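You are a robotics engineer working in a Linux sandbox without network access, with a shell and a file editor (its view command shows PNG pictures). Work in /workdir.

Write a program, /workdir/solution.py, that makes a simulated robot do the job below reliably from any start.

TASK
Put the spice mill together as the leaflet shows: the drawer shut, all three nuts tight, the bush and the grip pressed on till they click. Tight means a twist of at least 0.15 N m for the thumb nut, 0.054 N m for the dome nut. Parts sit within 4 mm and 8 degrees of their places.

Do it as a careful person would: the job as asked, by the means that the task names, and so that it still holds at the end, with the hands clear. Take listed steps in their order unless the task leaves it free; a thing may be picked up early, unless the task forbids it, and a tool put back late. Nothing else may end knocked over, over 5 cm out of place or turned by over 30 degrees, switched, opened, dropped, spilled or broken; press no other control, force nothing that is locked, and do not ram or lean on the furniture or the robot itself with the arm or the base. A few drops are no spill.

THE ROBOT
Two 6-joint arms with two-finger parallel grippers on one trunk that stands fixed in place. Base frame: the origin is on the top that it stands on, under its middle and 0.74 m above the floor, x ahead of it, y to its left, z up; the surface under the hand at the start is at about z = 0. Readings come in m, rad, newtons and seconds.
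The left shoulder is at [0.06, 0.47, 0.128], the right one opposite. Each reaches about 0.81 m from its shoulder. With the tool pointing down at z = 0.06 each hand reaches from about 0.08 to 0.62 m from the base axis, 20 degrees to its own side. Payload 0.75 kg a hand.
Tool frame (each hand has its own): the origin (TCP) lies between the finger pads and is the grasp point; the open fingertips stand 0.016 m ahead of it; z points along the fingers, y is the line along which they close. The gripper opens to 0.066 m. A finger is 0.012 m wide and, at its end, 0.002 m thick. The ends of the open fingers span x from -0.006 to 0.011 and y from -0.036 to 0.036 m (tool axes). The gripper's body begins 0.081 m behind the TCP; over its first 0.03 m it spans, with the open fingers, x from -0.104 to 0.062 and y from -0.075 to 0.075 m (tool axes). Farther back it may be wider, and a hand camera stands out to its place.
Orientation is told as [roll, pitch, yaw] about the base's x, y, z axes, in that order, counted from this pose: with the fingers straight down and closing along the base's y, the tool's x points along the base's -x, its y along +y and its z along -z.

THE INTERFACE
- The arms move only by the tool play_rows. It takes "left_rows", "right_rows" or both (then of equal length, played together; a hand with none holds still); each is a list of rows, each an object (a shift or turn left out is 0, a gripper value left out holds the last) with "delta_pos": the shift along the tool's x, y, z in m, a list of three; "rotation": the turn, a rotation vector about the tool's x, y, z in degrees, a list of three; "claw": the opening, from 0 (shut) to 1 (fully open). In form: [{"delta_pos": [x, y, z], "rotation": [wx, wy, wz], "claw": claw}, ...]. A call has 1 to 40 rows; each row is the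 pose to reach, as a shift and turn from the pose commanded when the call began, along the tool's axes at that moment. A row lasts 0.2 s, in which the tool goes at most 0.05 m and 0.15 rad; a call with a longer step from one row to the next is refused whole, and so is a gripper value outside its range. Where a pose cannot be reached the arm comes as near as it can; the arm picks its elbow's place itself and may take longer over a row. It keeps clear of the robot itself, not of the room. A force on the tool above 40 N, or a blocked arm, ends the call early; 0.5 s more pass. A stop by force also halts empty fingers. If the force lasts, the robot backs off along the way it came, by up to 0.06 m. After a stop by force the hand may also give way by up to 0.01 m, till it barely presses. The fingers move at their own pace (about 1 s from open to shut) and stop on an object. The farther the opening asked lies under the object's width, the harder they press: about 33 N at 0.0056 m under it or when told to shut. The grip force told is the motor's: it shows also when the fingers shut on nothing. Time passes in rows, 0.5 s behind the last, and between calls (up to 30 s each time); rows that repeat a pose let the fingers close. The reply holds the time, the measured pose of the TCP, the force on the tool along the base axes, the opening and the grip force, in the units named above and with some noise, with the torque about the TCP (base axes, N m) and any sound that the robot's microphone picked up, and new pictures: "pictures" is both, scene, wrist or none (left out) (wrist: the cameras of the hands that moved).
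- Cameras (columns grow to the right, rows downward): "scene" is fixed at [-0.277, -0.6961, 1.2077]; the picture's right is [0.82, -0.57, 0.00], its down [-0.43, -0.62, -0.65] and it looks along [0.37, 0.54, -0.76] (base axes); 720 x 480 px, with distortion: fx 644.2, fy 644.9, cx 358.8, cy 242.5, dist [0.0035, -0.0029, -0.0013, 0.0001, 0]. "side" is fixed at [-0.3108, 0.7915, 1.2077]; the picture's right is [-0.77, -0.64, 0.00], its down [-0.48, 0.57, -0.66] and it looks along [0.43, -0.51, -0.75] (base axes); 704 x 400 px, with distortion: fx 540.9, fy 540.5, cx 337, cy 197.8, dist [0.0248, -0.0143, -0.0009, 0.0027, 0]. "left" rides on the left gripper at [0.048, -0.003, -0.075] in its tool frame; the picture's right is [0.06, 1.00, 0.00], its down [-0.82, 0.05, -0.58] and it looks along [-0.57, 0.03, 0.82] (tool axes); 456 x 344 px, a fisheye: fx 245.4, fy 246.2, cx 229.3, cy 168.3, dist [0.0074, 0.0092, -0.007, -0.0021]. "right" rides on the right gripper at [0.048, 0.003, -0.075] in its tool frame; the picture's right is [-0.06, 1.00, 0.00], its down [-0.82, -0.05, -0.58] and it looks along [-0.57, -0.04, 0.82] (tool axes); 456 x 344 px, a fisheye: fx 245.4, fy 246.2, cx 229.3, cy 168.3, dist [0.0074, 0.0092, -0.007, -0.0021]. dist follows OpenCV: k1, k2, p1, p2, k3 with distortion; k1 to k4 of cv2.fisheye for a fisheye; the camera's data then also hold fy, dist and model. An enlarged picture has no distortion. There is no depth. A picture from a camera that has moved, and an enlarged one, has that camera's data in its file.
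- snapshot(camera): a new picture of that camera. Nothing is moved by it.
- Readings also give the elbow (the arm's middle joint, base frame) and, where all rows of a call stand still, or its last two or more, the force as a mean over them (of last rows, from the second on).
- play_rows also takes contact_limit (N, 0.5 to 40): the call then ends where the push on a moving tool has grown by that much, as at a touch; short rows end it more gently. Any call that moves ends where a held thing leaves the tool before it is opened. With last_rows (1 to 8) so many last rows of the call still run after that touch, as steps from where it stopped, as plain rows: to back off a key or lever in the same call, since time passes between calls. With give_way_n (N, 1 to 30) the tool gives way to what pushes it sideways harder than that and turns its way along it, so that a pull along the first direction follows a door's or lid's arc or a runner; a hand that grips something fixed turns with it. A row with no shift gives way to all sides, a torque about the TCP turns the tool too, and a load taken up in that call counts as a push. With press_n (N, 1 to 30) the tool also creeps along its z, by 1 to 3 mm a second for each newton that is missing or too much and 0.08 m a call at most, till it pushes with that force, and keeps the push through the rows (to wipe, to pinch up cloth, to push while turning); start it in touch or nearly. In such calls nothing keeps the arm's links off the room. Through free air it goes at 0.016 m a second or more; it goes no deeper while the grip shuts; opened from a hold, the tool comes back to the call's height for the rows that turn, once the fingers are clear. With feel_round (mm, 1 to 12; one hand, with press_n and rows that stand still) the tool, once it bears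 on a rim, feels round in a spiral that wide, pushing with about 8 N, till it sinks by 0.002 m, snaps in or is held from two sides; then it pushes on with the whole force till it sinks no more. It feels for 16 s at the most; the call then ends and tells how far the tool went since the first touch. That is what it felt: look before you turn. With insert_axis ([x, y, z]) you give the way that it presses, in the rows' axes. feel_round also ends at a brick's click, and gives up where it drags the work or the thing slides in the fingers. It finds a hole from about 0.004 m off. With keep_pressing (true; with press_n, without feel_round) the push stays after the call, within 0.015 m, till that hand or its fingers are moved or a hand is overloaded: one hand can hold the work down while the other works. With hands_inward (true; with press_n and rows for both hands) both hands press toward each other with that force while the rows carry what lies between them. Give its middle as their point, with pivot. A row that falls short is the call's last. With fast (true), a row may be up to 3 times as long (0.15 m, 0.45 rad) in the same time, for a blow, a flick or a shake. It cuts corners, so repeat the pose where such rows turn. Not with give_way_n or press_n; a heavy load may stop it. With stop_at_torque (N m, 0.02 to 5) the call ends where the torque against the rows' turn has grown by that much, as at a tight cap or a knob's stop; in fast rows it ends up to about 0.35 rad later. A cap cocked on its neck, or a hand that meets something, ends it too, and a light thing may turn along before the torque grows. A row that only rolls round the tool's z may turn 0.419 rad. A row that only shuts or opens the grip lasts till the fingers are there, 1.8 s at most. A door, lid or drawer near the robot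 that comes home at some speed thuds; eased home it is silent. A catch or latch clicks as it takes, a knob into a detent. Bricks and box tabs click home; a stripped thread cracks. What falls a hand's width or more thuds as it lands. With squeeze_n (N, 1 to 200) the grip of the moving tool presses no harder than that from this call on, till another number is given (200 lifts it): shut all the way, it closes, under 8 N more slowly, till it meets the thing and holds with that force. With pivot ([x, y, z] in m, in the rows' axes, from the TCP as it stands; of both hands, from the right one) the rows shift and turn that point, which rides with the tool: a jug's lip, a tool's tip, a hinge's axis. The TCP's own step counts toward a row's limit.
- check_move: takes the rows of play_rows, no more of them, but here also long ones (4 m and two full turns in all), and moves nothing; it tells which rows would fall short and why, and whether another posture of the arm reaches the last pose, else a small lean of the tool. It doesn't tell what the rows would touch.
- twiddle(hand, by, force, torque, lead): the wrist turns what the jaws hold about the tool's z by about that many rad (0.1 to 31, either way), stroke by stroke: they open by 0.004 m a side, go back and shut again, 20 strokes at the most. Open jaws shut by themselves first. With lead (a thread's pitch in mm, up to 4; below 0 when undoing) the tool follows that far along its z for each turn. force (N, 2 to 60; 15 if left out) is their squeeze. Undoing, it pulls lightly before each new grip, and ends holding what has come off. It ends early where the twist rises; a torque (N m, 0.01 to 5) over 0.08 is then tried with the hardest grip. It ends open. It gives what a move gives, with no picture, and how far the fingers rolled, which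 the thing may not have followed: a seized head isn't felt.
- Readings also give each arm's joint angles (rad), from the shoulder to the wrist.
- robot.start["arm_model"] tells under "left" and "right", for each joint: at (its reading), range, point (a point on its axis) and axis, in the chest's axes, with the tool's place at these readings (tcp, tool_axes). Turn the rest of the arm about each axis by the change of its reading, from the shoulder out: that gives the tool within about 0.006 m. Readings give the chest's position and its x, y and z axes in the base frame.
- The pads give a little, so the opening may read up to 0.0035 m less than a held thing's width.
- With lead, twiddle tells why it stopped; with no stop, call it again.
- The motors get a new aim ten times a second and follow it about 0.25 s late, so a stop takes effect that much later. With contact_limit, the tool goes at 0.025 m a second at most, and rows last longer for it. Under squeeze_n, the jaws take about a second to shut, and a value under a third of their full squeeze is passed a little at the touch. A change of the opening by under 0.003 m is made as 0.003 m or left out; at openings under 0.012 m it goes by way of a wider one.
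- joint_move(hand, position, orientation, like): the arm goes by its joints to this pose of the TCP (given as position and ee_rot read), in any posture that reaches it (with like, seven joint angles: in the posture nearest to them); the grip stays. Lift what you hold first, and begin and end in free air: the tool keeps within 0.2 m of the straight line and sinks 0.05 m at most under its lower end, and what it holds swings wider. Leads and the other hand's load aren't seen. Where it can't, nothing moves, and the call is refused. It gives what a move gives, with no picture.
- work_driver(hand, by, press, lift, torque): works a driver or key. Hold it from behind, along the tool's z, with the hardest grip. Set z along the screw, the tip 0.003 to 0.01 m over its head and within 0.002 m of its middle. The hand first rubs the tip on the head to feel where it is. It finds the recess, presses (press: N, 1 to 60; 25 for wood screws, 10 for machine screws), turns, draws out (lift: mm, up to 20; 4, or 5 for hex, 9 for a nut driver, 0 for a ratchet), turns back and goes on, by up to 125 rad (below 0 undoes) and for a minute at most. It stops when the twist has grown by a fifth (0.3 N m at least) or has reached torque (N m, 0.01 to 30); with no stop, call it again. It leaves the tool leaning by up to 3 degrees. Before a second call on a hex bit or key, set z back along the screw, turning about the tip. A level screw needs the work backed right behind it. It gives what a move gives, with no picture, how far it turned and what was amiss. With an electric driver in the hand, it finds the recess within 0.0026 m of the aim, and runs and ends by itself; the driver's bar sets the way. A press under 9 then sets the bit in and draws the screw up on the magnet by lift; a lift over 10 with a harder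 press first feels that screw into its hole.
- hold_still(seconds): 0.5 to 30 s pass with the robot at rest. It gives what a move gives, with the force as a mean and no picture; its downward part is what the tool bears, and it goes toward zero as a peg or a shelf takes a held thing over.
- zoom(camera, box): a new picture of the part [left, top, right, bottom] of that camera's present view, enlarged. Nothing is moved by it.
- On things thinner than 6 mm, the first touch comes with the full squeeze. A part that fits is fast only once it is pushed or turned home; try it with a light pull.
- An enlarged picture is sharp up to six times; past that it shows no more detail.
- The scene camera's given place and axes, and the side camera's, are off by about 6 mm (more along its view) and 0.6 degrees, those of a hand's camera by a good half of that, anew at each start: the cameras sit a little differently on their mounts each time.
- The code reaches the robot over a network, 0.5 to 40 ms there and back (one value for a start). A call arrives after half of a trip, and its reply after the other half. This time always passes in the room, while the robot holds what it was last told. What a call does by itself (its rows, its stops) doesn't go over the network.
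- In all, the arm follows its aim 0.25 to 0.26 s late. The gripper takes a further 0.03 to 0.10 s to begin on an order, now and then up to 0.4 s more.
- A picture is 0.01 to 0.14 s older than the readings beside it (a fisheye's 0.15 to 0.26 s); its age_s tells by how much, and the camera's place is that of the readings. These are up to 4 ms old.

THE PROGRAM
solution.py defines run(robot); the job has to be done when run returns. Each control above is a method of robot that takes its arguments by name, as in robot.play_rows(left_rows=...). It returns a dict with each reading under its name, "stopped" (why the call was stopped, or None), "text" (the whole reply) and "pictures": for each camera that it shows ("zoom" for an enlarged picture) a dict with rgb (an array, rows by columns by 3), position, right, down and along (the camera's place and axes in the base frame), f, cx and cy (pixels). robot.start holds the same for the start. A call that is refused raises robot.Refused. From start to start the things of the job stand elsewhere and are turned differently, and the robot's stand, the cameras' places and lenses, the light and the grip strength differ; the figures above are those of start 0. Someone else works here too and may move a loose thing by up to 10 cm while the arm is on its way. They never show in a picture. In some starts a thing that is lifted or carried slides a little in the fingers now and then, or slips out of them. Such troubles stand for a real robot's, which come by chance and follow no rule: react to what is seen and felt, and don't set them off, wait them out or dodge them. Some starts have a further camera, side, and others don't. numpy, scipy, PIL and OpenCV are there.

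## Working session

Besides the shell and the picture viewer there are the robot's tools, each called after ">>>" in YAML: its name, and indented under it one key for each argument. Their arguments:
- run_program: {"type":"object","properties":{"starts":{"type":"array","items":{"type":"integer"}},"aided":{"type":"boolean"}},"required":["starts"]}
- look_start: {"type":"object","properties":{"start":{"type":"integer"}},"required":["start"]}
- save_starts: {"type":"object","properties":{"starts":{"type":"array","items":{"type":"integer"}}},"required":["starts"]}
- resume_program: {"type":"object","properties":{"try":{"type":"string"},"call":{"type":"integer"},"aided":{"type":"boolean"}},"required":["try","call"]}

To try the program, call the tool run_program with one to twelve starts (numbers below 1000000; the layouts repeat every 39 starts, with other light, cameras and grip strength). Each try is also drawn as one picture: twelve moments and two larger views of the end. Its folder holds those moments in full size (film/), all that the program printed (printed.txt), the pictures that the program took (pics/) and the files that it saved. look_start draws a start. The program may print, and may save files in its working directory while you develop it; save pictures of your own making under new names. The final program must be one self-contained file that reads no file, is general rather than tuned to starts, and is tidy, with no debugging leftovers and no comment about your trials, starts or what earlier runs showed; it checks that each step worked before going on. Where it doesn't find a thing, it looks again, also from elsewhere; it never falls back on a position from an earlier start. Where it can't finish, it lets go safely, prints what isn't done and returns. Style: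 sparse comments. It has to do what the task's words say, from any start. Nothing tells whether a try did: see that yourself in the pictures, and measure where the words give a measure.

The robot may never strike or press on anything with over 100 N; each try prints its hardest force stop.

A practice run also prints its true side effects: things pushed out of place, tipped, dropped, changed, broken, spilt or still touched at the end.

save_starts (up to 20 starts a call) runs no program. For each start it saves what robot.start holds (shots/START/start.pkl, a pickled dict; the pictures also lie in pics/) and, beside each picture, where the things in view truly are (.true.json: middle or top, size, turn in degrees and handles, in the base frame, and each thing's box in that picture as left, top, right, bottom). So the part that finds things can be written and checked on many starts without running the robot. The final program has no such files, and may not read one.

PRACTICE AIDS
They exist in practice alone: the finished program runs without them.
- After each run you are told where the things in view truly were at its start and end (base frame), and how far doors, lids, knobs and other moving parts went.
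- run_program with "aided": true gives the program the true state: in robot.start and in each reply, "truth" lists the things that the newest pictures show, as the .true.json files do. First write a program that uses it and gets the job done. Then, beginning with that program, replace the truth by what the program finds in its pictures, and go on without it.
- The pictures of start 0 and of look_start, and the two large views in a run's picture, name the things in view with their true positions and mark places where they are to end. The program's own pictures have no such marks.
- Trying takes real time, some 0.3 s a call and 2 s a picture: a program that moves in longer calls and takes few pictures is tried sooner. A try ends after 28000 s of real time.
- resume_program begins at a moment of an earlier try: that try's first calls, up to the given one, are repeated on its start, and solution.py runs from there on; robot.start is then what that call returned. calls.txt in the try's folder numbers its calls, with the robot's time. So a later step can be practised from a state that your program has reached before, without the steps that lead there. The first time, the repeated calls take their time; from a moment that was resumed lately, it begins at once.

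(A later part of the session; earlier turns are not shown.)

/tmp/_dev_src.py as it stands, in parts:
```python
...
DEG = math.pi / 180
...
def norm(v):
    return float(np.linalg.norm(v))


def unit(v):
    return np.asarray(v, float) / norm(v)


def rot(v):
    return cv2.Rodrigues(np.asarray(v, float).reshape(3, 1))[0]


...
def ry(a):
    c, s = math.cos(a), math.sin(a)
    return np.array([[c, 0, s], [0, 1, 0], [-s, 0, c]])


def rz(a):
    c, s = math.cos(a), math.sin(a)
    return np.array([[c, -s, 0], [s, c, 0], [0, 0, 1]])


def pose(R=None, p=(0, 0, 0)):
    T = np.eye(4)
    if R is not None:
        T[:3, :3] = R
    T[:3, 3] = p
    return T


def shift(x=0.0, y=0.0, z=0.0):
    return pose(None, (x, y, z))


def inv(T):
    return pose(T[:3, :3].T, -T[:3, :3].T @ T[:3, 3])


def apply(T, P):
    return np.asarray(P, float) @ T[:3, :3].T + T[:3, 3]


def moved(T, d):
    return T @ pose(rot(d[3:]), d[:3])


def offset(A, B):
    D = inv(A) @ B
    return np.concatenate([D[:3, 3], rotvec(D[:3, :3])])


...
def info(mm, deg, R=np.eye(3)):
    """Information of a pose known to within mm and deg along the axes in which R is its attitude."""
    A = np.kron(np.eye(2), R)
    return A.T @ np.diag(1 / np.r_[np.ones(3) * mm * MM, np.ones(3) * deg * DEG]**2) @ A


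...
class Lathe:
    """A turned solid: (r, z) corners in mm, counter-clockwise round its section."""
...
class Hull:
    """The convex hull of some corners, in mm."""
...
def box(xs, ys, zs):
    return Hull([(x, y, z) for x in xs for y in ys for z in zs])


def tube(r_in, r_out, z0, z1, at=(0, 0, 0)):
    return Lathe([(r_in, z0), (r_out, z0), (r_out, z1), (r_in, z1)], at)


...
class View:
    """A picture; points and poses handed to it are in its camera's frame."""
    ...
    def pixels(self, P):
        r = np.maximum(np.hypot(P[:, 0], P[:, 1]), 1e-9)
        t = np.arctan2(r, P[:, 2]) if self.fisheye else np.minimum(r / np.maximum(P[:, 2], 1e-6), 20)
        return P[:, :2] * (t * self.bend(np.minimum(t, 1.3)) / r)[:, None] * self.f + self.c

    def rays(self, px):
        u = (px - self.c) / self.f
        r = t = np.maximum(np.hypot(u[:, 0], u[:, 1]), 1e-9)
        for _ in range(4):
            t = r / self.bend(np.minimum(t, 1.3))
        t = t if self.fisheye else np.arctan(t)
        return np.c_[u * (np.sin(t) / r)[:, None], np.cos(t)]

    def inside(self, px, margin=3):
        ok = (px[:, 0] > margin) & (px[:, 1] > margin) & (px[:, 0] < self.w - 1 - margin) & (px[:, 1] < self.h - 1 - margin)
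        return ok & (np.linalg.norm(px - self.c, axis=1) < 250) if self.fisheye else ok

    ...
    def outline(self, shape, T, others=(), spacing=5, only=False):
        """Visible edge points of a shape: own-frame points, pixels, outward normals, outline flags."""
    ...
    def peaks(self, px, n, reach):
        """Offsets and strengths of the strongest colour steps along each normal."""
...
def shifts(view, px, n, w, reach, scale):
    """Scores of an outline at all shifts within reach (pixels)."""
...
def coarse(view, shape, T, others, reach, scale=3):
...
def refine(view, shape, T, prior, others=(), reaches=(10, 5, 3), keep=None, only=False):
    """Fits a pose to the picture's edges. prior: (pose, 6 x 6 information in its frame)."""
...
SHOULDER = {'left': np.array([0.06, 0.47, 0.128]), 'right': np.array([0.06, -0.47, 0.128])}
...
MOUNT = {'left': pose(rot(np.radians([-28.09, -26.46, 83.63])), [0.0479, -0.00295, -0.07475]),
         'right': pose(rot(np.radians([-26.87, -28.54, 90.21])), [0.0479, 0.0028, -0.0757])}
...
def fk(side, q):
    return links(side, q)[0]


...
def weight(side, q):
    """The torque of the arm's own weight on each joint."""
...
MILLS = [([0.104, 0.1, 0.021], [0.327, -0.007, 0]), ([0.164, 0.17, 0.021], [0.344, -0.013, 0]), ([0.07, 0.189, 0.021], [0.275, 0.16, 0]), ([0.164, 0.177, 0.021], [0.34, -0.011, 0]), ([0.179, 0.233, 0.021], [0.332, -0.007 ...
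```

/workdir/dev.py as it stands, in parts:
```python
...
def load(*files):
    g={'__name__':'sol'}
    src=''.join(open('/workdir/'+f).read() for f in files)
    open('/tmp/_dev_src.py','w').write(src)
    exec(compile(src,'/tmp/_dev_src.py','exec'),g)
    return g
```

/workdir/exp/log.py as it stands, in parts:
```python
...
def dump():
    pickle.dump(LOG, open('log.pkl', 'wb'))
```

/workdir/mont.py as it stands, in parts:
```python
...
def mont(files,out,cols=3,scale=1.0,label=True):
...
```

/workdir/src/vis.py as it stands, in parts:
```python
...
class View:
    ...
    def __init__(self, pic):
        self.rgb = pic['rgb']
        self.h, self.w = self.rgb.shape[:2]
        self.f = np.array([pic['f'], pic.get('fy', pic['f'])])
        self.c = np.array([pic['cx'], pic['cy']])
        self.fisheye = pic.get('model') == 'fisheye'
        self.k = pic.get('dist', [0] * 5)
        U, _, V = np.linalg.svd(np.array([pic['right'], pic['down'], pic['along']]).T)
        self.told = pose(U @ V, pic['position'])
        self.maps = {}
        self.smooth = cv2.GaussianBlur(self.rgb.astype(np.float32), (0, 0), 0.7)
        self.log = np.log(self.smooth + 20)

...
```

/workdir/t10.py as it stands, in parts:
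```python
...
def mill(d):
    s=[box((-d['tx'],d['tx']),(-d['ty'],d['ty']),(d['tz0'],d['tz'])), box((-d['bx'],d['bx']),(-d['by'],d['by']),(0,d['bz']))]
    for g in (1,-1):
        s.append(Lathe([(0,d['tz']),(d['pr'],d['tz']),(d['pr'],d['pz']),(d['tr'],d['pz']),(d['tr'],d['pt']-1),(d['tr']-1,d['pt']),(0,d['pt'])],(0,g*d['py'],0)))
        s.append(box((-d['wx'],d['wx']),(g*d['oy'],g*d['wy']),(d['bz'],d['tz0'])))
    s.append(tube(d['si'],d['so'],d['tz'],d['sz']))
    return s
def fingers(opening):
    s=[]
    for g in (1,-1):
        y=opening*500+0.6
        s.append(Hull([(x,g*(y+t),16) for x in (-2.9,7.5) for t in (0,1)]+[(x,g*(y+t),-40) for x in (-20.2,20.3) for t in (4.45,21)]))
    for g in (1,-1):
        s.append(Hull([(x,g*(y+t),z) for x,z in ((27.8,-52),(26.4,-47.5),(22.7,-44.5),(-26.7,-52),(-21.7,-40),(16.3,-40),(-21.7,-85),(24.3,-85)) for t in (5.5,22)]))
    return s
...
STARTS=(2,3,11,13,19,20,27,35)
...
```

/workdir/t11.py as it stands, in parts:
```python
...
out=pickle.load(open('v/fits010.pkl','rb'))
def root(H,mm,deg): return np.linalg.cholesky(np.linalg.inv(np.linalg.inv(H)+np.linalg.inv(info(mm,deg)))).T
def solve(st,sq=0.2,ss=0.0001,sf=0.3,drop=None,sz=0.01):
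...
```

View /workdir/v/a.png

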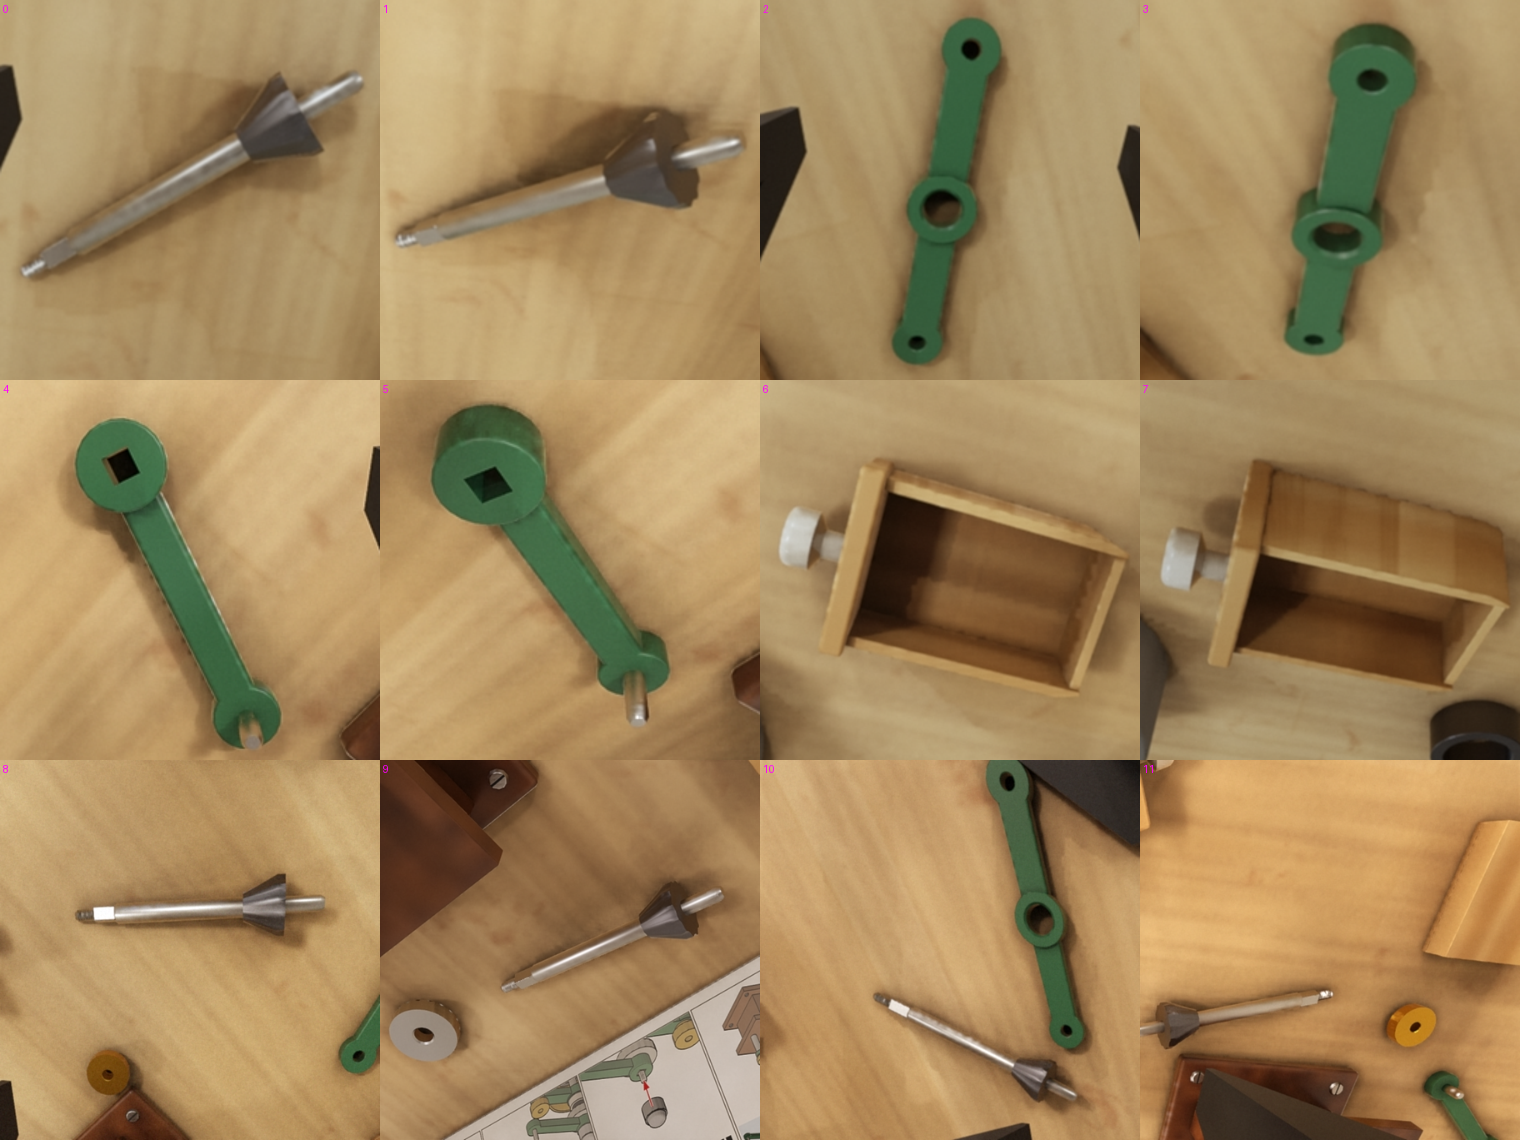

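```bash
cd /workdir && cat > t12.py <<'EOF'
from t11 import *
from scipy.spatial import cKDTree
def ring(d): return [Lathe([(d['ri0'],0),(d['ro'],0),(d['ro'],d['h']),(d['ri'],d['h'])])]
def bush(d): return [Lathe([(d['ri'],0),(d['rf'],0),(d['rf'],d['hf']),(d['ro'],d['hf']),(d['ro'],d['h']),(d['ri'],d['h'])])]
def spacer(d): return [Lathe([(d['ri'],0),(d['ro'],0),(d['ro'],d['h']),(d['rc'],d['h']),(d['ri'],d['h']-1.2)])]
def dome(d): return [Lathe([(0,0),(d['ro'],0),(d['ro'],d['h1']),(d['r2'],d['h1']),(d['r2'],d['h2']),(d['r3'],d['h3']),(0,d['h'])],soft=(4,5))]
def grip(d): return [Lathe([(d['ri'],0),(d['r0'],0),(d['r1'],d['h1']),(d['r2'],d['h2']),(d['r3'],d['h']),(0,d['h']),(0,15),(d['ri'],15)],soft=(2,3))]
def hopper(d): return [Lathe([(d['ri'],0),(d['rn'],0),(d['rn'],d['hn']),(d['ro'],d['h']),(d['rt'],d['h']),(d['ri'],d['hi'])])]
def bridge(d): return [tube(d['rc'],d['rm'],0,d['hm'])]+[s for g in (1,-1) for s in (tube(d['rh'],d['re'],0,d['h'],(g*d['x'],0,0)),box((g*(d['rm']-2),g*(d['x']-d['re']+2.5)),(-d['w'],d['w']),(0,d['h'])))]
def crank(d):
    a=d['a']
    return [Lathe([(a*1.42,0),(d['rm'],0),(d['rm'],d['hm']),(a*1.42,d['hm'])],soft=(0,3)),box((d['rm']-2,d['x']-d['re']+2.5),(-d['w'],d['w']),(0,d['h'])),
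      Lathe([(0,0),(d['re'],0),(d['re'],d['h']),(d['rp'],d['h']),(d['rp'],d['hp']-1),(d['rp']-1,d['hp']),(0,d['hp'])],(d['x'],0,0),soft=(4,))]
def spindle(d): return [Lathe([(0,0),(d['rp']-1,0),(d['rp'],1),(d['rp'],d['z1']),(d['rc'],d['z1']),(d['rc2'],d['z2']),(d['rs'],d['z2']),(d['rs'],d['z3']),(d['rq'],d['z3']),(d['rq'],d['z4']),(d['rt'],d['z4']),(d['rt'],d['L']-1),(d['rt']-1,d['L']),(0,d['L'])],soft=(2,9,11))]
def drawer(d):
    L,w,h,t,w2=d['L'],d['w'],d['h'],d['t'],d['w2']
    s=[box((-d['f'],0),(-d['fw'],d['fw']),(0,d['fh'])),box((L-t,L),(-w2,w2),(0,h)),box((0,L),(-w2,w2),(0,3))]
    s+=[box((0,d['L1']),(g*(w-t),g*w),(0,h)) for g in (1,-1)]
    s+=[Hull([(x,g*(y-k),z) for x,y in ((d['L1'],w),(L,w2)) for k in (0,t) for z in (0,h)]) for g in (1,-1)]
    s.append(Lathe([(0,0),(d['kr'],0),(d['kr'],d['k1']),(d['kR'],d['k1']),(d['kR'],d['k2']),(0,d['k2'])],(-d['f'],0,d['kz']),ry(-90*DEG)))
    return s
def block(d): return [box((-d['w'],d['w']),(-d['w'],d['w']),(0,d['h']))]
lie=lambda tilt,mid,z: shift(0,0,z)@pose(ry(tilt*DEG))@shift(0,0,-mid)
M={'grinding ring':(ring,dict(ri0=16,ri=16,ro=22,h=19),np.eye(4),1),
'nylon bush':(bush,dict(ri=5.2,rf=7.5,hf=8,ro=12,h=17),np.eye(4),1),
'thumb nut':(bush,dict(ri=3.3,rf=7,hf=4,ro=13,h=14),np.eye(4),1),
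'spacer':(spacer,dict(ri=5,rc=6.2,ro=9.5,h=11),np.eye(4),1),
'notched collar':(spacer,dict(ri=5,rc=6.2,ro=19,h=9),np.eye(4),1),
'dome nut':(dome,dict(ro=10.5,h1=12,r2=8.5,h2=14,r3=6,h3=17.5,h=19),np.eye(4),1),
'crank grip':(grip,dict(ri=3,r0=10,r1=12.5,h1=15,r2=14,h2=27,r3=11,h=34),lie(85,.017,.013),24),
'brass hopper':(hopper,dict(ri=22.5,rn=25,hn=14,ro=39.5,rt=37,hi=14,h=35),np.eye(4),1),
'mill bridge':(bridge,dict(rc=8,rm=13.5,hm=11,rh=3.6,re=11,h=9,x=62,w=7),np.eye(4),24),
'mill crank':(crank,dict(a=3.7,rm=12,hm=11,x=80,re=10,w=6,h=8,rp=3,hp=24),shift(-0.039),48),
'grinding spindle':(spindle,dict(rp=3.5,z1=20,rc=14.5,rc2=7,z2=41,rs=4.5,z3=117,rq=3.7,z4=128,rt=3,L=137),lie(96,.0685,.0105),48),
'mill drawer':(drawer,dict(L=84,L1=70,w=28,w2=26,h=38,t=4,f=8,fw=32,fh=42,kr=5,k1=11,kR=10,k2=22,kz=22),shift(-0.027),36),
'spindle block':(block,dict(w=35,h=22),np.eye(4),24)}
def gather():
    V={n:[] for n in M}
    for st in STARTS:
        x,(W,Z,MM_),_,_=solve(st,sq=0.1)
        L=pickle.load(open(f'runs/010_start{st}/log.pkl','rb'))
        for l in L:
            if l['tag']=='part':
                k=l['side']=='right'
                V[l['thing']['name']].append(dict(pic=l['pic'],cam=fk(l['side'],l['read']+Z[k])@MM_[k],mount=MM_[k],thing=l['thing'],st=st,W=W))
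    pickle.dump(V,open('v/partviews.pkl','wb'))
def place(e,name,d=None):
    make,d0,rest,ny=M[name];sh=make(d or d0);v=View(e['pic']);C=inv(e['cam'])
    oth=[(fingers(0.066),inv(e['mount'])),(mill(D),C@e['W'])];c=[]
    for a in np.arange(ny)*2*math.pi/ny:
        T0=C@pose(rz(a),[*e['thing']['centre'][:2],0])@rest
        try: T,s=coarse(v,sh,T0,oth,30,3)
        except Exception: continue
        c.append((s,T,T0))
    if not c: return None
    c.sort(key=lambda b:-b[0]);best=[]
    for s,T,T0 in c[:3]:
        T=pose(T0[:3,:3],T[:3,3]);R=(e['cam']@T0)[:3,:3]
        pr=(T0,info(np.array([10,10,0.3]),np.array([0.3,0.3,10]) if name not in('crank grip','grinding spindle') else np.array([2,2,10]),R))
        try: best.append((*refine(v,sh,T,pr,oth,(10,6,4,3)),pr))
        except Exception: pass
    if not best: return None
    T,H,s,pr=max(best,key=lambda r:r[2])
    return dict(v=v,T=T,s=s,pr=pr,oth=oth,e=e)
def bundle(F,make,D,free,it=6,wide=8):
    D=dict(D)
    for k in range(it):
        S=np.zeros((len(free),len(free)));b=np.zeros(len(free));shape=make(D);alt=[make({**D,n:D[n]+0.002}) for n in free]
        for f in F:
            v,o=f['v'],f['oth']
            f['T'],H,f['s']=refine(v,shape,f['T'],f['pr'],o,(6,3) if k<it-2 else (3,2));T=f['T']
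            P,px,n,ol,idx=v.outline(shape,T,o)
            off,g=v.peaks(px,n,wide if k<it-2 else 3)
            sig=wide*0.3 if k<it-2 else 1.0
            w=g/(g+0.04)*(g>0.012)/(1+(off/sig)**2)**2
            p=w.argmax(1)[:,None]; r=np.take_along_axis(off,p,1)[:,0]; w=np.take_along_axis(w,p,1)[:,0]/4
            X=apply(T,P)
            G=np.stack([((v.pixels(X+1e-5*e)-px)*n).sum(1) for e in T[:3,:3].T],1)/1e-5
            J=np.c_[G,np.cross(P,G)];K=np.zeros((len(P),len(free)))
            for j,a in enumerate(alt):
                P2,px2,_,_,_=v.outline(a,T,o)
                d,ii=cKDTree(P2).query(P)
                K[:,j]=np.where(d<2e-5,((px2[ii]-px)*n).sum(1)/0.002,0)
            A=(J.T*w)@J+f['pr'][1]; B=(J.T*w)@K; gj=J.T@(w*r)-f['pr'][1]@offset(f['pr'][0],T)
            S+=(K.T*w)@K-B.T@np.linalg.solve(A,B); b+=K.T@(w*r)-B.T@np.linalg.solve(A,gj)
        d=np.linalg.solve(S+np.eye(len(free))*1,b)
        for j,name in enumerate(free): D[name]+=d[j]
    return D,np.sqrt(np.diag(np.linalg.inv(S+np.eye(len(free))*0.01)))
def crop(f,sh,size=250):
    v=f['v'];px=v.outline(sh,f['T'],f['oth'])[1];c=(px.max(0)+px.min(0))/2;h=np.ptp(px,axis=0).max()/2+8;k=size/2/h
    im=cv2.warpAffine(v.rgb,np.array([[k,0,size/2-k*c[0]],[0,k,size/2-k*c[1]]]),(size,size),flags=cv2.INTER_CUBIC)
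    for p in (px-c)*k+size/2: cv2.circle(im,(int(p[0]*16),int(p[1]*16)),10,(0,255,255),-1,cv2.LINE_AA,4)
    return im
if __name__=='__main__':
    if not os.path.exists('v/partviews.pkl'): gather()
    V=pickle.load(open('v/partviews.pkl','rb'));ims=[];dims={}
    for name in (sys.argv[1:] or M):
        make,d,rest,ny=M[name]
        F=[f for f in (place(e,name) for e in V[name]) if f]
        top=np.percentile([f['s'] for f in F],75);F=[f for f in F if f['s']>0.55*top]
        d,sd=bundle(F,make,d,[k for k in d if k not in('a',)])
        print(name,len(F),round(np.mean([f['s'] for f in F]),2),' '.join(f'{k}={d[k]:.2f}({s:.2f})' for k,s in zip([k for k in d if k!='a'],sd)))
        e=np.array([(f['e']['cam']@f['T']@inv(rest))[:2,3]-f['e']['thing']['centre'][:2] for f in F])*1000
        print('   vs truth: mean',e.mean(0),'sd',e.std(0),'max',np.abs(e).max(0))
        F.sort(key=lambda f:-f['s']);ims+=[crop(f,make(d)) for f in (F[0],F[len(F)//2])];dims[name]=d
    mont(ims,'v/a.png',6,1)
EOF
time python3 t12.py
```

```text
grinding ring 8 0.15 ri0=16.34(0.10) ri=16.46(0.05) ro=22.43(0.05) h=18.47(0.17)
   vs truth: mean [0.54 0.4 ] sd [3.88 3.24] max [6.59 5.98]
nylon bush 10 0.45 ri=5.24(0.04) rf=7.47(0.28) hf=7.67(0.35) ro=12.54(0.03) h=16.22(0.33)
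   vs truth: mean [1.35 2.39] sd [2.64 3.83] max [4.88 7.86]
thumb nut 14 0.39 ri=3.41(0.06) rf=7.00(10.00) hf=4.28(0.64) ro=13.34(0.03) h=13.33(0.62)
   vs truth: mean [1.24 2.76] sd [2.83 3.64] max [6.93 7.65]
spacer 8 0.35 ri=5.54(0.05) rc=6.53(0.05) ro=9.95(0.03) h=11.04(0.14)
   vs truth: mean [0.09 0.9 ] sd [3.   3.82] max [6.03 7.86]
notched collar 10 0.28 ri=5.61(0.04) rc=6.57(0.04) ro=19.85(0.03) h=8.21(0.11)
   vs truth: mean [1.49 1.29] sd [3.15 3.66] max [5.72 7.33]
dome nut 8 0.23 ro=10.76(0.03) h1=12.01(0.23) r2=8.90(0.04) h2=13.37(0.34) r3=6.68(1.33) h3=17.04(1.99) h=19.00(10.00)
   vs truth: mean [1.03 2.66] sd [1.9  3.73] max [3.66 7.18]
crank grip 10 0.24 ri=2.80(0.30) r0=10.50(0.08) r1=12.60(0.55) h1=15.24(4.28) r2=13.86(0.08) h2=26.67(0.33) r3=11.16(0.09) h=33.11(0.10)
   vs truth: mean [2.78 1.9 ] sd [2.88 3.43] max [6.73 8.06]
brass hopper 5 0.25 ri=23.50(0.08) rn=24.40(0.24) hn=16.07(0.41) ro=38.95(0.06) rt=36.39(0.06) hi=15.17(0.29) h=35.98(0.29)
   vs truth: mean [-5.    2.34] sd [6.74 2.96] max [15.43  5.58]
mill bridge 6 0.22 rc=7.83(0.16) rm=13.91(0.10) hm=10.20(0.35) rh=3.64(0.12) re=10.93(0.09) h=9.23(0.29) x=62.39(0.14) w=7.25(0.09)
   vs truth: mean [1.58 1.46] sd [5.92 3.56] max [9.74 7.05]
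mill crank 10 0.28 rm=11.90(0.05) hm=10.97(0.21) x=80.39(0.11) re=9.86(0.05) w=5.54(0.04) h=7.80(0.17) rp=2.94(0.05) hp=23.58(0.28)
   vs truth: mean [0.82 3.23] sd [4.47 4.36] max [ 8.52 11.  ]
grinding spindle 8 0.23 rp=3.25(0.12) z1=20.70(0.23) rc=14.72(0.18) rc2=6.92(0.24) z2=42.70(0.31) rs=4.67(0.07) z3=116.34(0.62) rq=4.44(0.20) z4=126.36(0.75) rt=3.24(0.28) L=135.19(0.72)
   vs truth: mean [-2.53  1.14] sd [4.43 5.01] max [7.84 9.52]
mill drawer 8 0.18 L=83.55(0.22) L1=70.21(0.29) w=27.43(0.06) w2=25.75(0.11) h=38.44(0.38) t=3.85(0.07) f=7.83(0.17) fw=32.34(0.17) fh=43.60(0.34) kr=4.87(0.42) k1=10.91(0.26) kR=9.96(0.29) k2=21.58(0.31) kz=22.77(0.60)
   vs truth: mean [ 1.04 -3.79] sd [4.38 7.85] max [ 8.65 18.26]
spindle block 5 0.34 w=34.98(0.04) h=21.68(0.16)
   vs truth: mean [0.31 0.46] sd [4.11 3.57] max [5.67 5.32]
real	0m36.689s
user	0m36.585s
sys	0m0.284s
```

View /workdir/v/a.png

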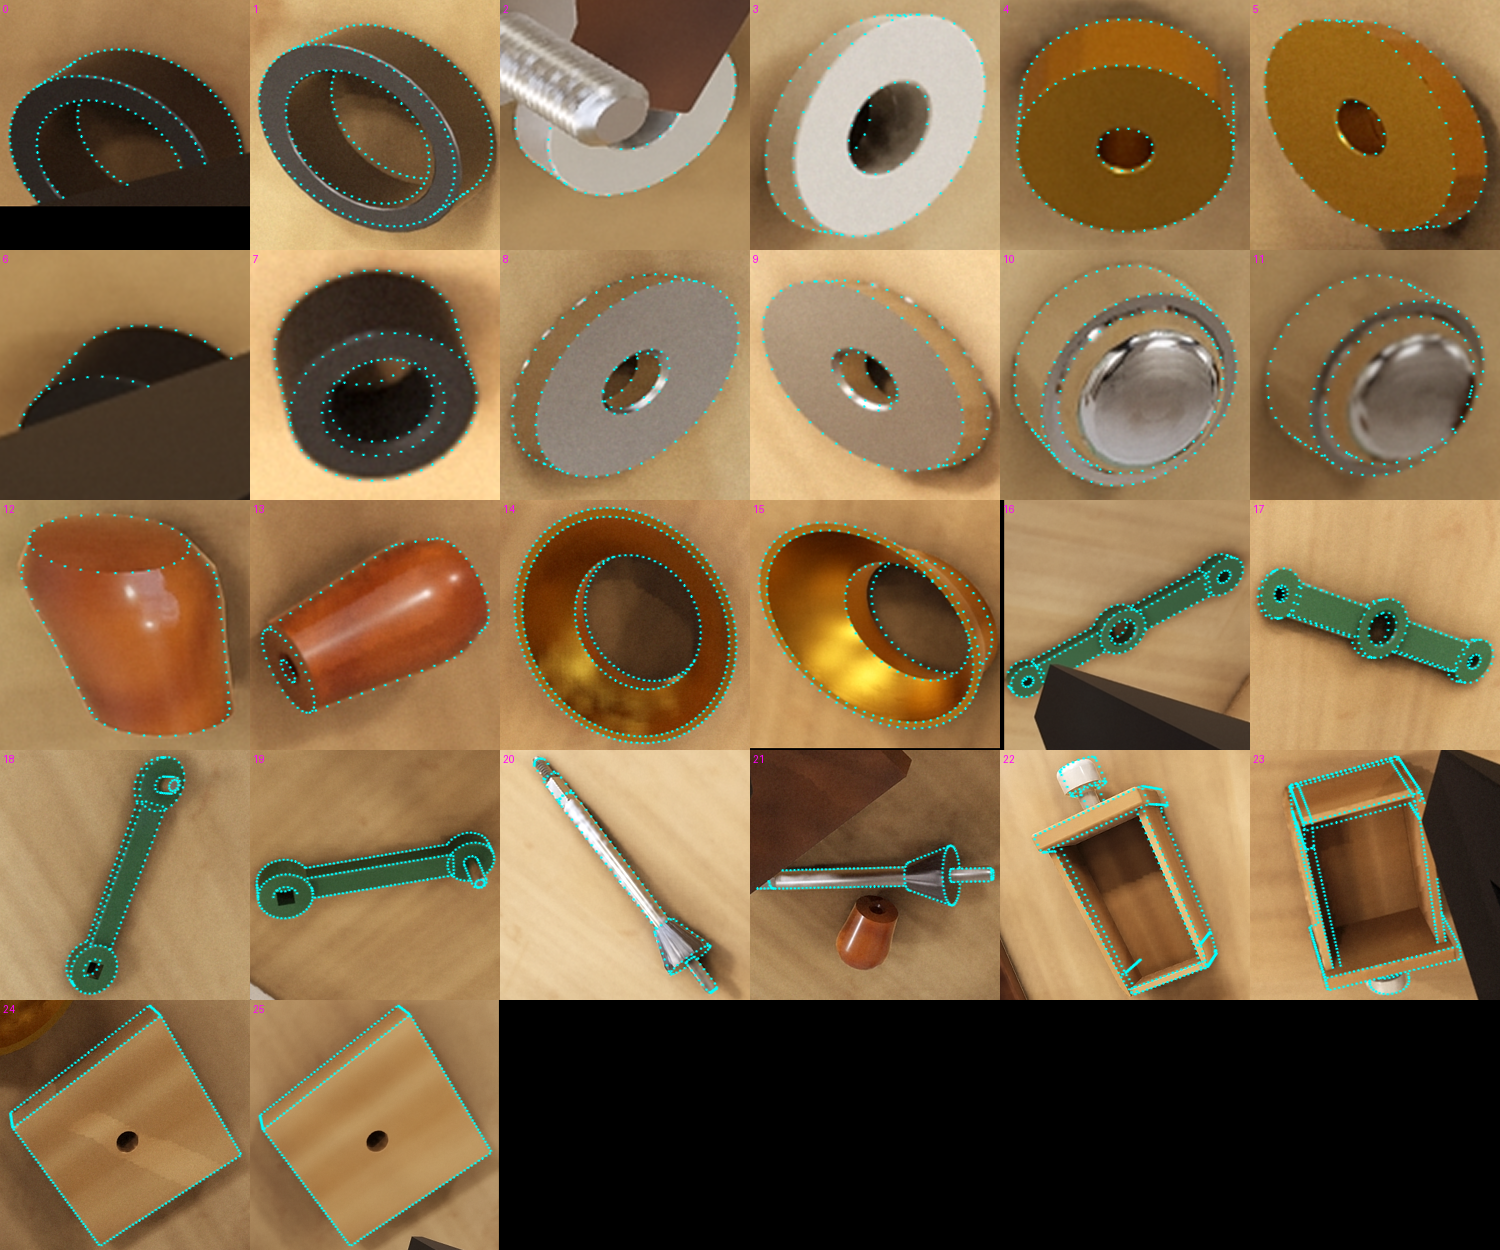

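```bash
cd /workdir && cat > t13.py <<'EOF'
from t12 import *
M['grinding ring'][1].update(ri0=16.4,ri=16.5,ro=22.4,h=18.7)
M['nylon bush'][1].update(ri=5.25,ro=12.5,h=16.6)
M['thumb nut'][1].update(ri=3.4,ro=13.35,hf=4.5)
M['spacer'][1].update(ri=5.5,rc=6.5,ro=9.95)
M['notched collar'][1].update(ri=5.5,rc=6.5,ro=19.85,h=8.6)
M['dome nut'][1].update(ro=10.76,r2=8.9)
if not os.path.exists('v/partobs.pkl'):
    V=pickle.load(open('v/partviews.pkl','rb'));obs={st:[] for st in STARTS}
    reads={}
    for st in STARTS:
        for l in pickle.load(open(f'runs/010_start{st}/log.pkl','rb')):
            if l['tag']=='part': reads[st,tuple(l['thing']['centre']),tuple(np.ravel(l['pic']['position']))]=(l['side'],l['read'])
    for name in ('grinding ring','nylon bush','thumb nut','spacer','notched collar','dome nut','spindle block'):
        for e in V[name]:
            f=place(e,name)
            if f and f['s']>0.2: obs[e['st']].append((*reads[e['st'],tuple(e['thing']['centre']),tuple(np.ravel(e['pic']['position']))],f['T'][:3,3],np.r_[e['thing']['centre'][:2],0],name))
    pickle.dump(obs,open('v/partobs.pkl','wb'))
PO=pickle.load(open('v/partobs.pkl','rb'))
sides=('left','right')
def full(st,mode):
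    obs=[(k,r,root(r['H'],0.25,0.1)) for k,side in enumerate(sides) for r in out[st,side][1] if r['s']>0.18]
    fin=[(k,m[1],root(m[2],0.3,0.2)) for k,side in enumerate(sides) for m in [max(out[st,side][0],key=lambda m:m[0])]]
    def cam(x,k,q):
        w=weight(sides[k],q);dq=x[3+12*k:9+12*k]+x[27+6*k:33+6*k]*w*np.array([0,0.2,0.3,1,1,1])
        return fk(sides[k],q+dq)@moved(MOUNT[sides[k]],x[9+12*k:15+12*k])
    def res(x,raw=False):
        W=pose(rz(x[2]),[x[0],x[1],0]);o=[];rw=[];rp=[]
        for k,r,A in obs:
            C=cam(x,k,r['read']);o.append(A@offset(r['T'],inv(C)@W));rw.append((apply(C@r['T'],[0,0,0.1])-apply(W,[0,0,0.1]))*1000)
        for k,T,A in fin: o.append(A@offset(T,inv(moved(MOUNT[sides[k]],x[9+12*k:15+12*k]))))
        for side,q,p,t,n in PO[st]:
            C=cam(x,sides.index(side),q);d=C[:3,:3]@p;e=(C[:3,3]-d*C[2,3]/d[2]-t)[:2]*1000;rp.append(e);o.append(e/0.6)
        if raw: return np.array(rw),np.array(rp)
        sq=0.01 if mode==0 else 0.5
        pr=np.r_[np.array([2,sq,sq,3,2,5])*DEG,[0.005]*3,[0.4*DEG]*3]
        return np.r_[np.concatenate(o),x[3:15]/pr,x[15:27]/pr,x[27:]/(1e-5 if mode<2 else DEG)]
    x0=np.zeros(39);x0[:2]=MILLS[st][1][:2]
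    r=least_squares(res,x0,loss='soft_l1',x_scale=0.001);x=r.x;e,p=res(x,True)
    print(st,mode,round(r.cost),x[:2]*1000,round(x[2]/DEG,2),x[3:9]/DEG,x[15:21]/DEG,'mill',np.sqrt((e**2).mean(0)),'parts',len(p),np.sqrt((p**2).mean(0)),*([x[27:]/DEG] if mode==2 else []))
for mode in (0,1,2):
    for st in STARTS: full(st,mode)
EOF
time python3 t13.py
```

```text
2 0 38 [284.62 150.74] -0.26 [-0.04 -0.   -0.    0.17  0.19  4.2 ] [-1.06  0.    0.    3.51 -0.15  5.46] mill [0.4  0.69 0.97] parts 8 [0.93 0.87]
3 0 94 [335.96   1.  ] -0.46 [-1.01 -0.   -0.    2.54 -0.48  1.32] [-1.85 -0.   -0.    4.77  0.77  2.94] mill [0.83 1.1  2.32] parts 9 [1.4  2.18]
11 0 56 [334.81  -2.31] -0.18 [-0.85 -0.   -0.    3.23 -0.32  0.41] [ 1.36  0.01  0.   -4.71  0.5  -1.63] mill [0.25 0.38 0.65] parts 7 [0.86 2.57]
13 0 75 [332.52   1.68] 0.12 [ 0.13  0.    0.   -2.08  2.41 -6.33] [ 0.25 -0.   -0.    1.34 -0.41  0.82] mill [0.31 0.98 0.98] parts 9 [2.26 1.31]
19 0 124 [276.93 -45.56] 0.57 [ 0.91  0.01  0.   -3.14  3.47 -1.16] [ 1.63 -0.   -0.    0.64 -0.93  1.67] mill [1.01 0.98 1.5 ] parts 7 [1.45 4.9 ]
20 0 99 [333.01 152.15] 0.35 [ 0.77  0.    0.   -3.07  1.34 -0.56] [-1.19 -0.01 -0.    4.33 -0.27  2.47] mill [0.77 1.07 1.13] parts 8 [2.03 3.42]
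27 0 40 [ 335.49 -199.11] 0.05 [ 0.8   0.    0.   -3.7   1.52  1.92] [ 0.35 -0.   -0.    0.62 -1.09  1.91] mill [0.23 0.86 0.65] parts 6 [0.85 0.89]
35 0 49 [233.64 149.28] 0.47 [-0.01 -0.   -0.    1.21  0.15 -0.56] [ 1.23  0.    0.   -2.2  -1.81  1.77] mill [0.39 0.74 0.64] parts 9 [0.85 1.13]
2 1 33 [285.11 150.35] -0.25 [-0.01  0.09 -0.34  0.13  0.43  4.25] [-1.14 -0.27  0.58  3.56 -0.55  5.29] mill [0.38 0.51 0.92] parts 8 [0.82 0.81]
3 1 76 [336.64   1.4 ] -0.56 [-1.09 -0.39  0.1   2.52 -0.49  1.16] [-1.91 -0.5   0.07  4.78  0.76  2.95] mill [0.43 0.55 0.94] parts 9 [1.91 2.35]
11 1 41 [334.08  -2.16] -0.14 [-0.74 -0.23  0.08  3.17 -0.29  0.54] [ 1.42  0.4  -0.05 -4.72  0.45 -1.58] mill [0.2  0.36 0.55] parts 7 [0.56 1.97]
13 1 54 [333.3    1.11] 0.13 [ 0.15  0.82 -0.81 -2.12  2.89 -6.22] [ 0.   -0.61  0.53  1.48 -0.72  0.62] mill [0.23 0.78 0.95] parts 9 [0.82 1.52]
19 1 100 [276.48 -44.89] 0.54 [ 0.86  0.47  0.12 -3.07  3.31 -1.28] [ 1.72 -0.51  0.26  0.66 -1.1   1.74] mill [0.9  0.83 1.01] parts 7 [1.66 4.24]
20 1 63 [333.15 152.84] 0.27 [ 0.67  0.35  0.19 -3.08  1.11 -0.65] [-1.11 -0.79  0.26  4.2  -0.18  2.76] mill [0.65 1.07 1.13] parts 8 [1.45 2.02]
27 1 29 [ 335.22 -199.88] -0.13 [ 0.74  0.81 -0.26 -3.61  0.77  1.68] [ 0.27 -0.38  0.31  0.64 -1.23  1.98] mill [0.19 0.66 0.74] parts 6 [0.65 0.81]
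35 1 40 [233.68 148.6 ] 0.52 [ 0.06  0.05 -0.17  1.2   0.26 -0.46] [ 1.2   0.    0.43 -2.21 -2.16  1.72] mill [0.27 0.67 0.57] parts 9 [0.99 1.  ]
2 2 27 [284.93 150.65] -0.26 [-0.06 -0.43  0.06  0.17  0.12  4.18] [-1.1  -0.09  0.36  3.54 -0.49  5.31] mill [0.39 0.52 0.99] parts 8 [0.57 0.81] [ 0.    0.33  0.03  0.05  0.2   0.04  0.   -0.13  0.27  0.38 -0.35  0.02]
3 2 55 [333.7    1.16] -0.63 [-0.62 -1.    0.23  2.38 -0.55  1.46] [-1.5  -1.37  0.29  4.64  0.33  3.33] mill [0.47 0.8  1.86] parts 9 [1.19 1.48] [-0.    0.31  0.34  0.76 -0.28  0.01  0.    0.62  0.43 -0.5  -0.14 -0.01]
11 2 31 [333.82  -0.89] -0.15 [-0.75 -0.54  0.12  3.14 -0.31  0.5 ] [ 1.55  0.88 -0.27 -4.74  0.69 -1.45] mill [0.19 0.21 0.4 ] parts 7 [0.68 1.36] [-0.    0.04  0.36  0.29 -0.64 -0.01 -0.   -0.24 -0.22  0.    0.2  -0.  ]
13 2 46 [333.95   0.98] 0.1 [ 0.08  1.05 -0.75 -2.1   2.84 -6.32] [-0.09 -0.49  1.01  1.52 -0.77  0.54] mill [0.25 0.88 0.51] parts 9 [0.58 1.48] [ 0.   -0.13 -0.27 -0.21  0.71  0.01 -0.   -0.05 -0.37 -0.13 -0.35  0.01]
19 2 93 [279.15 -46.15] 0.48 [ 0.53  1.25 -0.3  -2.99  3.41 -1.6 ] [ 1.19 -0.35  0.38  0.8  -1.2   1.26] mill [0.86 0.7  0.79] parts 7 [2.3  3.83] [ 0.   -0.47  0.03 -0.18 -0.4  -0.03 -0.   -0.09  0.08 -0.24 -0.67 -0.02]
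20 2 59 [333.33 153.25] 0.26 [ 0.6   0.13 -0.06 -3.06  1.03 -0.75] [-1.13 -0.59  0.83  4.24 -0.17  2.71] mill [0.68 1.04 1.02] parts 8 [0.84 2.4 ] [-0.    0.25  0.21  0.12  0.75  0.    0.   -0.11 -0.44  0.28 -0.42  0.02]
27 2 21 [ 335.99 -199.53] -0.18 [ 0.64  1.31 -0.11 -3.6   1.07  1.57] [ 0.19 -0.37  0.3   0.66 -1.31  1.93] mill [0.28 0.45 0.43] parts 6 [0.55 0.73] [-0.   -0.22 -0.53 -0.01  0.37 -0.   -0.    0.02  0.15 -0.36 -1.01 -0.05]
35 2 31 [234.86 148.16] 0.45 [-0.16 -0.07  0.09  1.26 -0.05 -0.82] [ 1.06  0.34  0.25 -2.17 -2.01  1.6 ] mill [0.21 0.36 0.93] parts 9 [0.71 0.99] [-0.    0.11  0.07 -1.   -1.03  0.   -0.   -0.16  0.07  0.38 -0.23 -0.03]
real	1m3.508s
user	1m3.427s
sys	0m0.240s
```

```bash
cd /workdir && cat > t14.py <<'EOF'
from t12 import *
M['grinding ring'][1].update(ri0=16.4,ri=16.5,ro=22.4,h=18.7)
M['nylon bush'][1].update(ri=5.25,ro=12.5,h=16.6)
M['thumb nut'][1].update(ri=3.4,ro=13.35,hf=4.5)
M['spacer'][1].update(ri=5.5,rc=6.5,ro=9.95)
M['notched collar'][1].update(ri=5.5,rc=6.5,ro=19.85,h=8.6)
obs={}
for st in STARTS:
    x,(W,Z,MM_),_,_=solve(st,sq=0.1);obs[st]=[]
    L=pickle.load(open(f'runs/010_start{st}/log.pkl','rb'))
    th=L[0]['things']
    for l in L:
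        if l['tag']=='move': mv=l
        if l['tag'] in('survey','snap'):
            k=l['side']=='right';cam=fk(l['side'],l['read']+Z[k])@MM_[k];C=inv(cam);v=View(l['pic'])
            oth=[(fingers(0.066),inv(MM_[k])),(mill(D),C@W)]
            for t in th:
                if t['name'] not in('grinding ring','nylon bush','thumb nut','spacer','notched collar'): continue
                make,d,_,_=M[t['name']];sh=make(d);T0=C@shift(*t['centre'][:2],0)
                if norm(T0[:3,3])>0.55 or T0[2,3]<0.1: continue
                n0=len(v.outline(sh,T0,(),2)[0]);n1=len(v.outline(sh,T0,oth,2)[0])
                if n1<20 or n1<0.98*n0 or not v.inside(v.pixels(T0[None,:3,3]),20)[0]: continue
                P,px,n,ol,_=v.outline(sh,T0,oth,2);tot,r=shifts(v,px,n,np.where(ol,1,.5),7,1)
                y,xx=np.unravel_index(tot.argmax(),tot.shape);mid=px.mean(0);a,b=v.rays(np.array([mid,mid+[xx-r,y-r]]))
                T=pose(rot(np.cross(a,b)))@T0
                T,H,s=refine(v,sh,T,(T,info(np.array([5,5,0.1]),0.05)),oth,(2,2))
                if s>0.2: obs[st].append((l['side'],l['read'],T[:3,3],np.r_[t['centre'][:2],0],t['name'],np.sign(mv['read']-mv['before']),l['t']))
    print(st,len(obs[st]))
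pickle.dump(obs,open('v/snapobs.pkl','wb'))
EOF
python3 t14.py; cat > t15.py <<'EOF'
from t11 import *
PO=pickle.load(open('v/snapobs.pkl','rb'))
def full(st,side,terms,show=False):
    obs=[(r,root(r['H'],0.25,0.1)) for r in out[st,side][1] if r['s']>0.18]
    fin=max(out[st,side][0],key=lambda m:m[0]);FA=root(fin[2],0.3,0.2)
    P=[o for o in PO[st] if o[0]==side]
    qm=np.array([0.8,0,1.6,0,1.5,0])
    def cam(x,q,d=0):
        w=weight(side,q);dq=x[3:9]+x[15:21]*w*np.array([0,0.2,0.3,1,1,1])+x[21:27]*(q-qm)+x[27:33]*(q-qm)**2
        return shift(*SHOULDER[side])@pose(rot(x[36:39]),x[33:36])@shift(*-SHOULDER[side])@fk(side,q+dq)@moved(MOUNT[side],x[9:15])
    def res(x,raw=False):
        W=pose(rz(x[2]),[x[0],x[1],0]);o=[];rw=[];rp=[];cs={}
        for r,A in obs:
            C=cam(x,r['read']);o.append(A@offset(r['T'],inv(C)@W));rw.append((apply(C@r['T'],[0,0,0.1])-apply(W,[0,0,0.1]))*1000)
        o.append(FA@offset(fin[1],inv(moved(MOUNT[side],x[9:15]))))
        for _,q,p,t,n,d,tt in P:
            if tt not in cs: cs[tt]=cam(x,q)
            C=cs[tt];e=np.cross(unit(C[:3,:3]@p),t-C[:3,3])*1000;rp.append(norm(e));o.append(e/0.7)
        if raw: return np.array(rw),np.array(rp)
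        on=lambda k,s: s if k in terms else 1e-6
        sq=on('q12',0.5)
        pr=np.r_[np.array([2,sq,sq,3,2,5])*DEG,[0.005]*3,[0.4*DEG]*3,[on('comp',DEG)]*6,[on('gain',DEG)]*6,[on('quad',DEG)]*6,[on('base',0.003)]*3,[on('tilt',0.005)]*2,1e-6]
        return np.r_[np.concatenate(o),x[3:]/pr]
    x0=np.zeros(39);x0[:2]=MILLS[st][1][:2]
    r=least_squares(res,x0,loss='soft_l1',x_scale=0.001,max_nfev=12);x=r.x;e,p=res(x,True)
    if show: print(st,side,round(r.cost),x[3:9]/DEG,'comp',x[15:21]/DEG,'gain',x[21:27]/DEG,'base',x[33:36]*1000,x[36:38]/DEG,'mill',np.sqrt((e**2).mean(0)),len(p),np.sqrt((p**2).mean()).round(2))
    return round(r.cost)
if __name__=='__main__':
  for terms in ('','q12','q12 comp','q12 gain','q12 base','q12 tilt','base tilt'):
    print(terms,[full(st,s,terms) for st in (3,13,19,20) for s in('left','right')],flush=True)
EOF
time python3 t15.py
```

```text
2 29
3 30
11 36
13 19
19 35
20 38
27 30
35 30
 [60, 79, 261, 36, 285, 59, 75, 94]
q12 [36, 67, 306, 43, 197, 57, 98, 137]
q12 comp [51, 115, 353, 67, 254, 68, 91, 96]
q12 gain [32, 114, 270, 63, 170, 44, 78, 81]
q12 base [112, 73, 280, 30, 126, 67, 76, 173]
q12 tilt [41, 127, 238, 64, 172, 54, 67, 128]
base tilt [49, 73, 238, 35, 227, 65, 168, 172]
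real	1m0.387s
user	0m58.960s
sys	0m0.103s
```

```bash
cd /workdir && python3 - <<'EOF'
s=open('t15.py').read()
s=s.replace("""    r=least_squares(res,x0,loss='soft_l1',x_scale=0.001,max_nfev=12);x=r.x;e,p=res(x,True)
""","""    x=x0
    for it in range(8):
        r0=res(x)
        if it<3: J=np.stack([(res(x+1e-6*e)-r0)/1e-6 for e in np.eye(len(x))],1)
        w=1/np.sqrt(1+r0**2/(4 if it>1 else 1e4));w[-36:]=1
        x=x-np.linalg.solve((J.T*w)@J,J.T@(w*r0))
    class r: cost=(4*(np.sqrt(1+res(x)**2/4)-1)).sum()
    e,p=res(x,True)
    if show==2:
        for o,k in zip(P,p): print('   ',o[6],o[4],o[3][:2],(o[1]/DEG).round(),round(k,1))
        print(e)
""")
open('t15.py','w').write(s)
EOF
time python3 t15.py; python3 -c "
from t15 import *
full(19,'left','q12',2);full(13,'left','q12',2)"
```

```text
 [64, 109, 62, 37, 322, 86, 94, 115]
q12 [39, 93, 48, 20, 221, 81, 73, 66]
q12 comp [28, 87, 32, 19, 180, 76, 58, 61]
q12 gain [19, 61, 25, 12, 155, 62, 54, 47]
q12 base [16, 36, 18, 13, 73, 53, 31, 45]
q12 tilt [32, 67, 47, 19, 169, 70, 57, 56]
base tilt [14, 36, 19, 14, 63, 51, 26, 43]
    10.5 grinding ring [0.24 0.24] [ 10. -31. 109.   0. 103.  -0.] 6.0
    12.5 grinding ring [0.24 0.24] [ 50. -31. 109.  -0. 102.  -0.] 2.1
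    12.5 thumb nut [0.37 0.07] [ 50. -31. 109.  -0. 102.  -0.] 3.4
    14.4 grinding ring [0.24 0.24] [ 90. -31. 109.  -0. 102.   0.] 5.3
    14.4 spacer [0.11 0.06] [ 90. -31. 109.  -0. 102.   0.] 8.4
    16.4 notched collar [ 0.14 -0.09] [85.  4. 79.  0. 97. -0.] 3.4
    16.4 thumb nut [0.37 0.07] [85.  4. 79.  0. 97. -0.] 2.3
    18.7 spacer [0.11 0.06] [ 45.  13.  67.  -0. 100.  -0.] 2.4
    18.7 thumb nut [0.37 0.07] [ 45.  13.  67.  -0. 100.  -0.] 6.5
    24.0 notched collar [ 0.14 -0.09] [ 67. -13. 108.   0.  57.  -1.] 2.2
    24.0 thumb nut [0.37 0.07] [ 67. -13. 108.   0.  57.  -1.] 2.6
    26.2 notched collar [ 0.14 -0.09] [ 51.   5.  86.  16.  72. -62.] 1.7
    29.3 notched collar [ 0.14 -0.09] [ 84.   4.  88. -16.  72.  61.] 1.2
    29.3 thumb nut [0.37 0.07] [ 84.   4.  88. -16.  72.  61.] 3.2
    31.6 spacer [0.11 0.06] [ 67. -27. 134.   1.  30.  -1.] 2.9
    31.6 notched collar [ 0.14 -0.09] [ 67. -27. 134.   1.  30.  -1.] 2.2
    31.6 thumb nut [0.37 0.07] [ 67. -27. 134.   1.  30.  -1.] 2.4
    33.6 notched collar [ 0.14 -0.09] [67. 17. 64.  0. 91. -1.] 0.6
    33.6 thumb nut [0.37 0.07] [67. 17. 64.  0. 91. -1.] 4.2
[[ 0.48 -0.27  0.83]
 [-0.53  1.11 -2.3 ]
 [-0.81  0.02 -0.17]
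 [-1.3   2.77  3.24]
 [ 0.61 -0.77 -4.71]]
19 left 221 [-0.32  1.37 -0.31 -2.91  2.73 -1.93] comp [ 0. -0.  0. -0.  0. -0.] gain [-0. -0.  0.  0. -0. -0.] base [ 0. -0.  0.] [ 0. -0.] mill [0.8  1.38 2.78] 19 3.83
    10.9 grinding ring [0.41 0.45] [ 10. -31. 109.   0. 102.  -0.] 2.6
    12.9 grinding ring [0.41 0.45] [ 50. -31. 109.  -0. 102.   0.] 2.1
    26.8 spacer [ 0.51 -0.05] [ 43.   1.  91.  16.  72. -63.] 0.9
    26.8 nylon bush [0.46 0.02] [ 43.   1.  91.  16.  72. -63.] 2.0
    30.0 thumb nut [ 0.28 -0.16] [ 77.   0.  92. -16.  71.  62.] 1.5
    32.4 thumb nut [ 0.28 -0.16] [ 60. -31. 137.   0.  31.  -0.] 1.0
    32.4 nylon bush [0.46 0.02] [ 60. -31. 137.   0.  31.  -0.] 1.9
    34.4 notched collar [ 0.34 -0.23] [60. 13. 71.  0. 89. -1.] 0.6
[[-0.35 -0.35  1.02]
 [-0.33  0.27 -0.71]
 [-0.5  -0.16 -0.29]
 [-0.51  2.17  2.24]
 [ 0.13 -0.44 -0.68]]
13 left 48 [ 0.29  0.73 -0.58 -2.23  2.65 -6.17] comp [ 0. -0.  0. -0.  0.  0.] gain [-0. -0.  0.  0. -0.  0.] base [ 0. -0.  0.] [ 0. -0.] mill [0.39 1.01 1.19] 8 1.7
real	0m17.273s
user	0m17.402s
sys	0m0.060s
```

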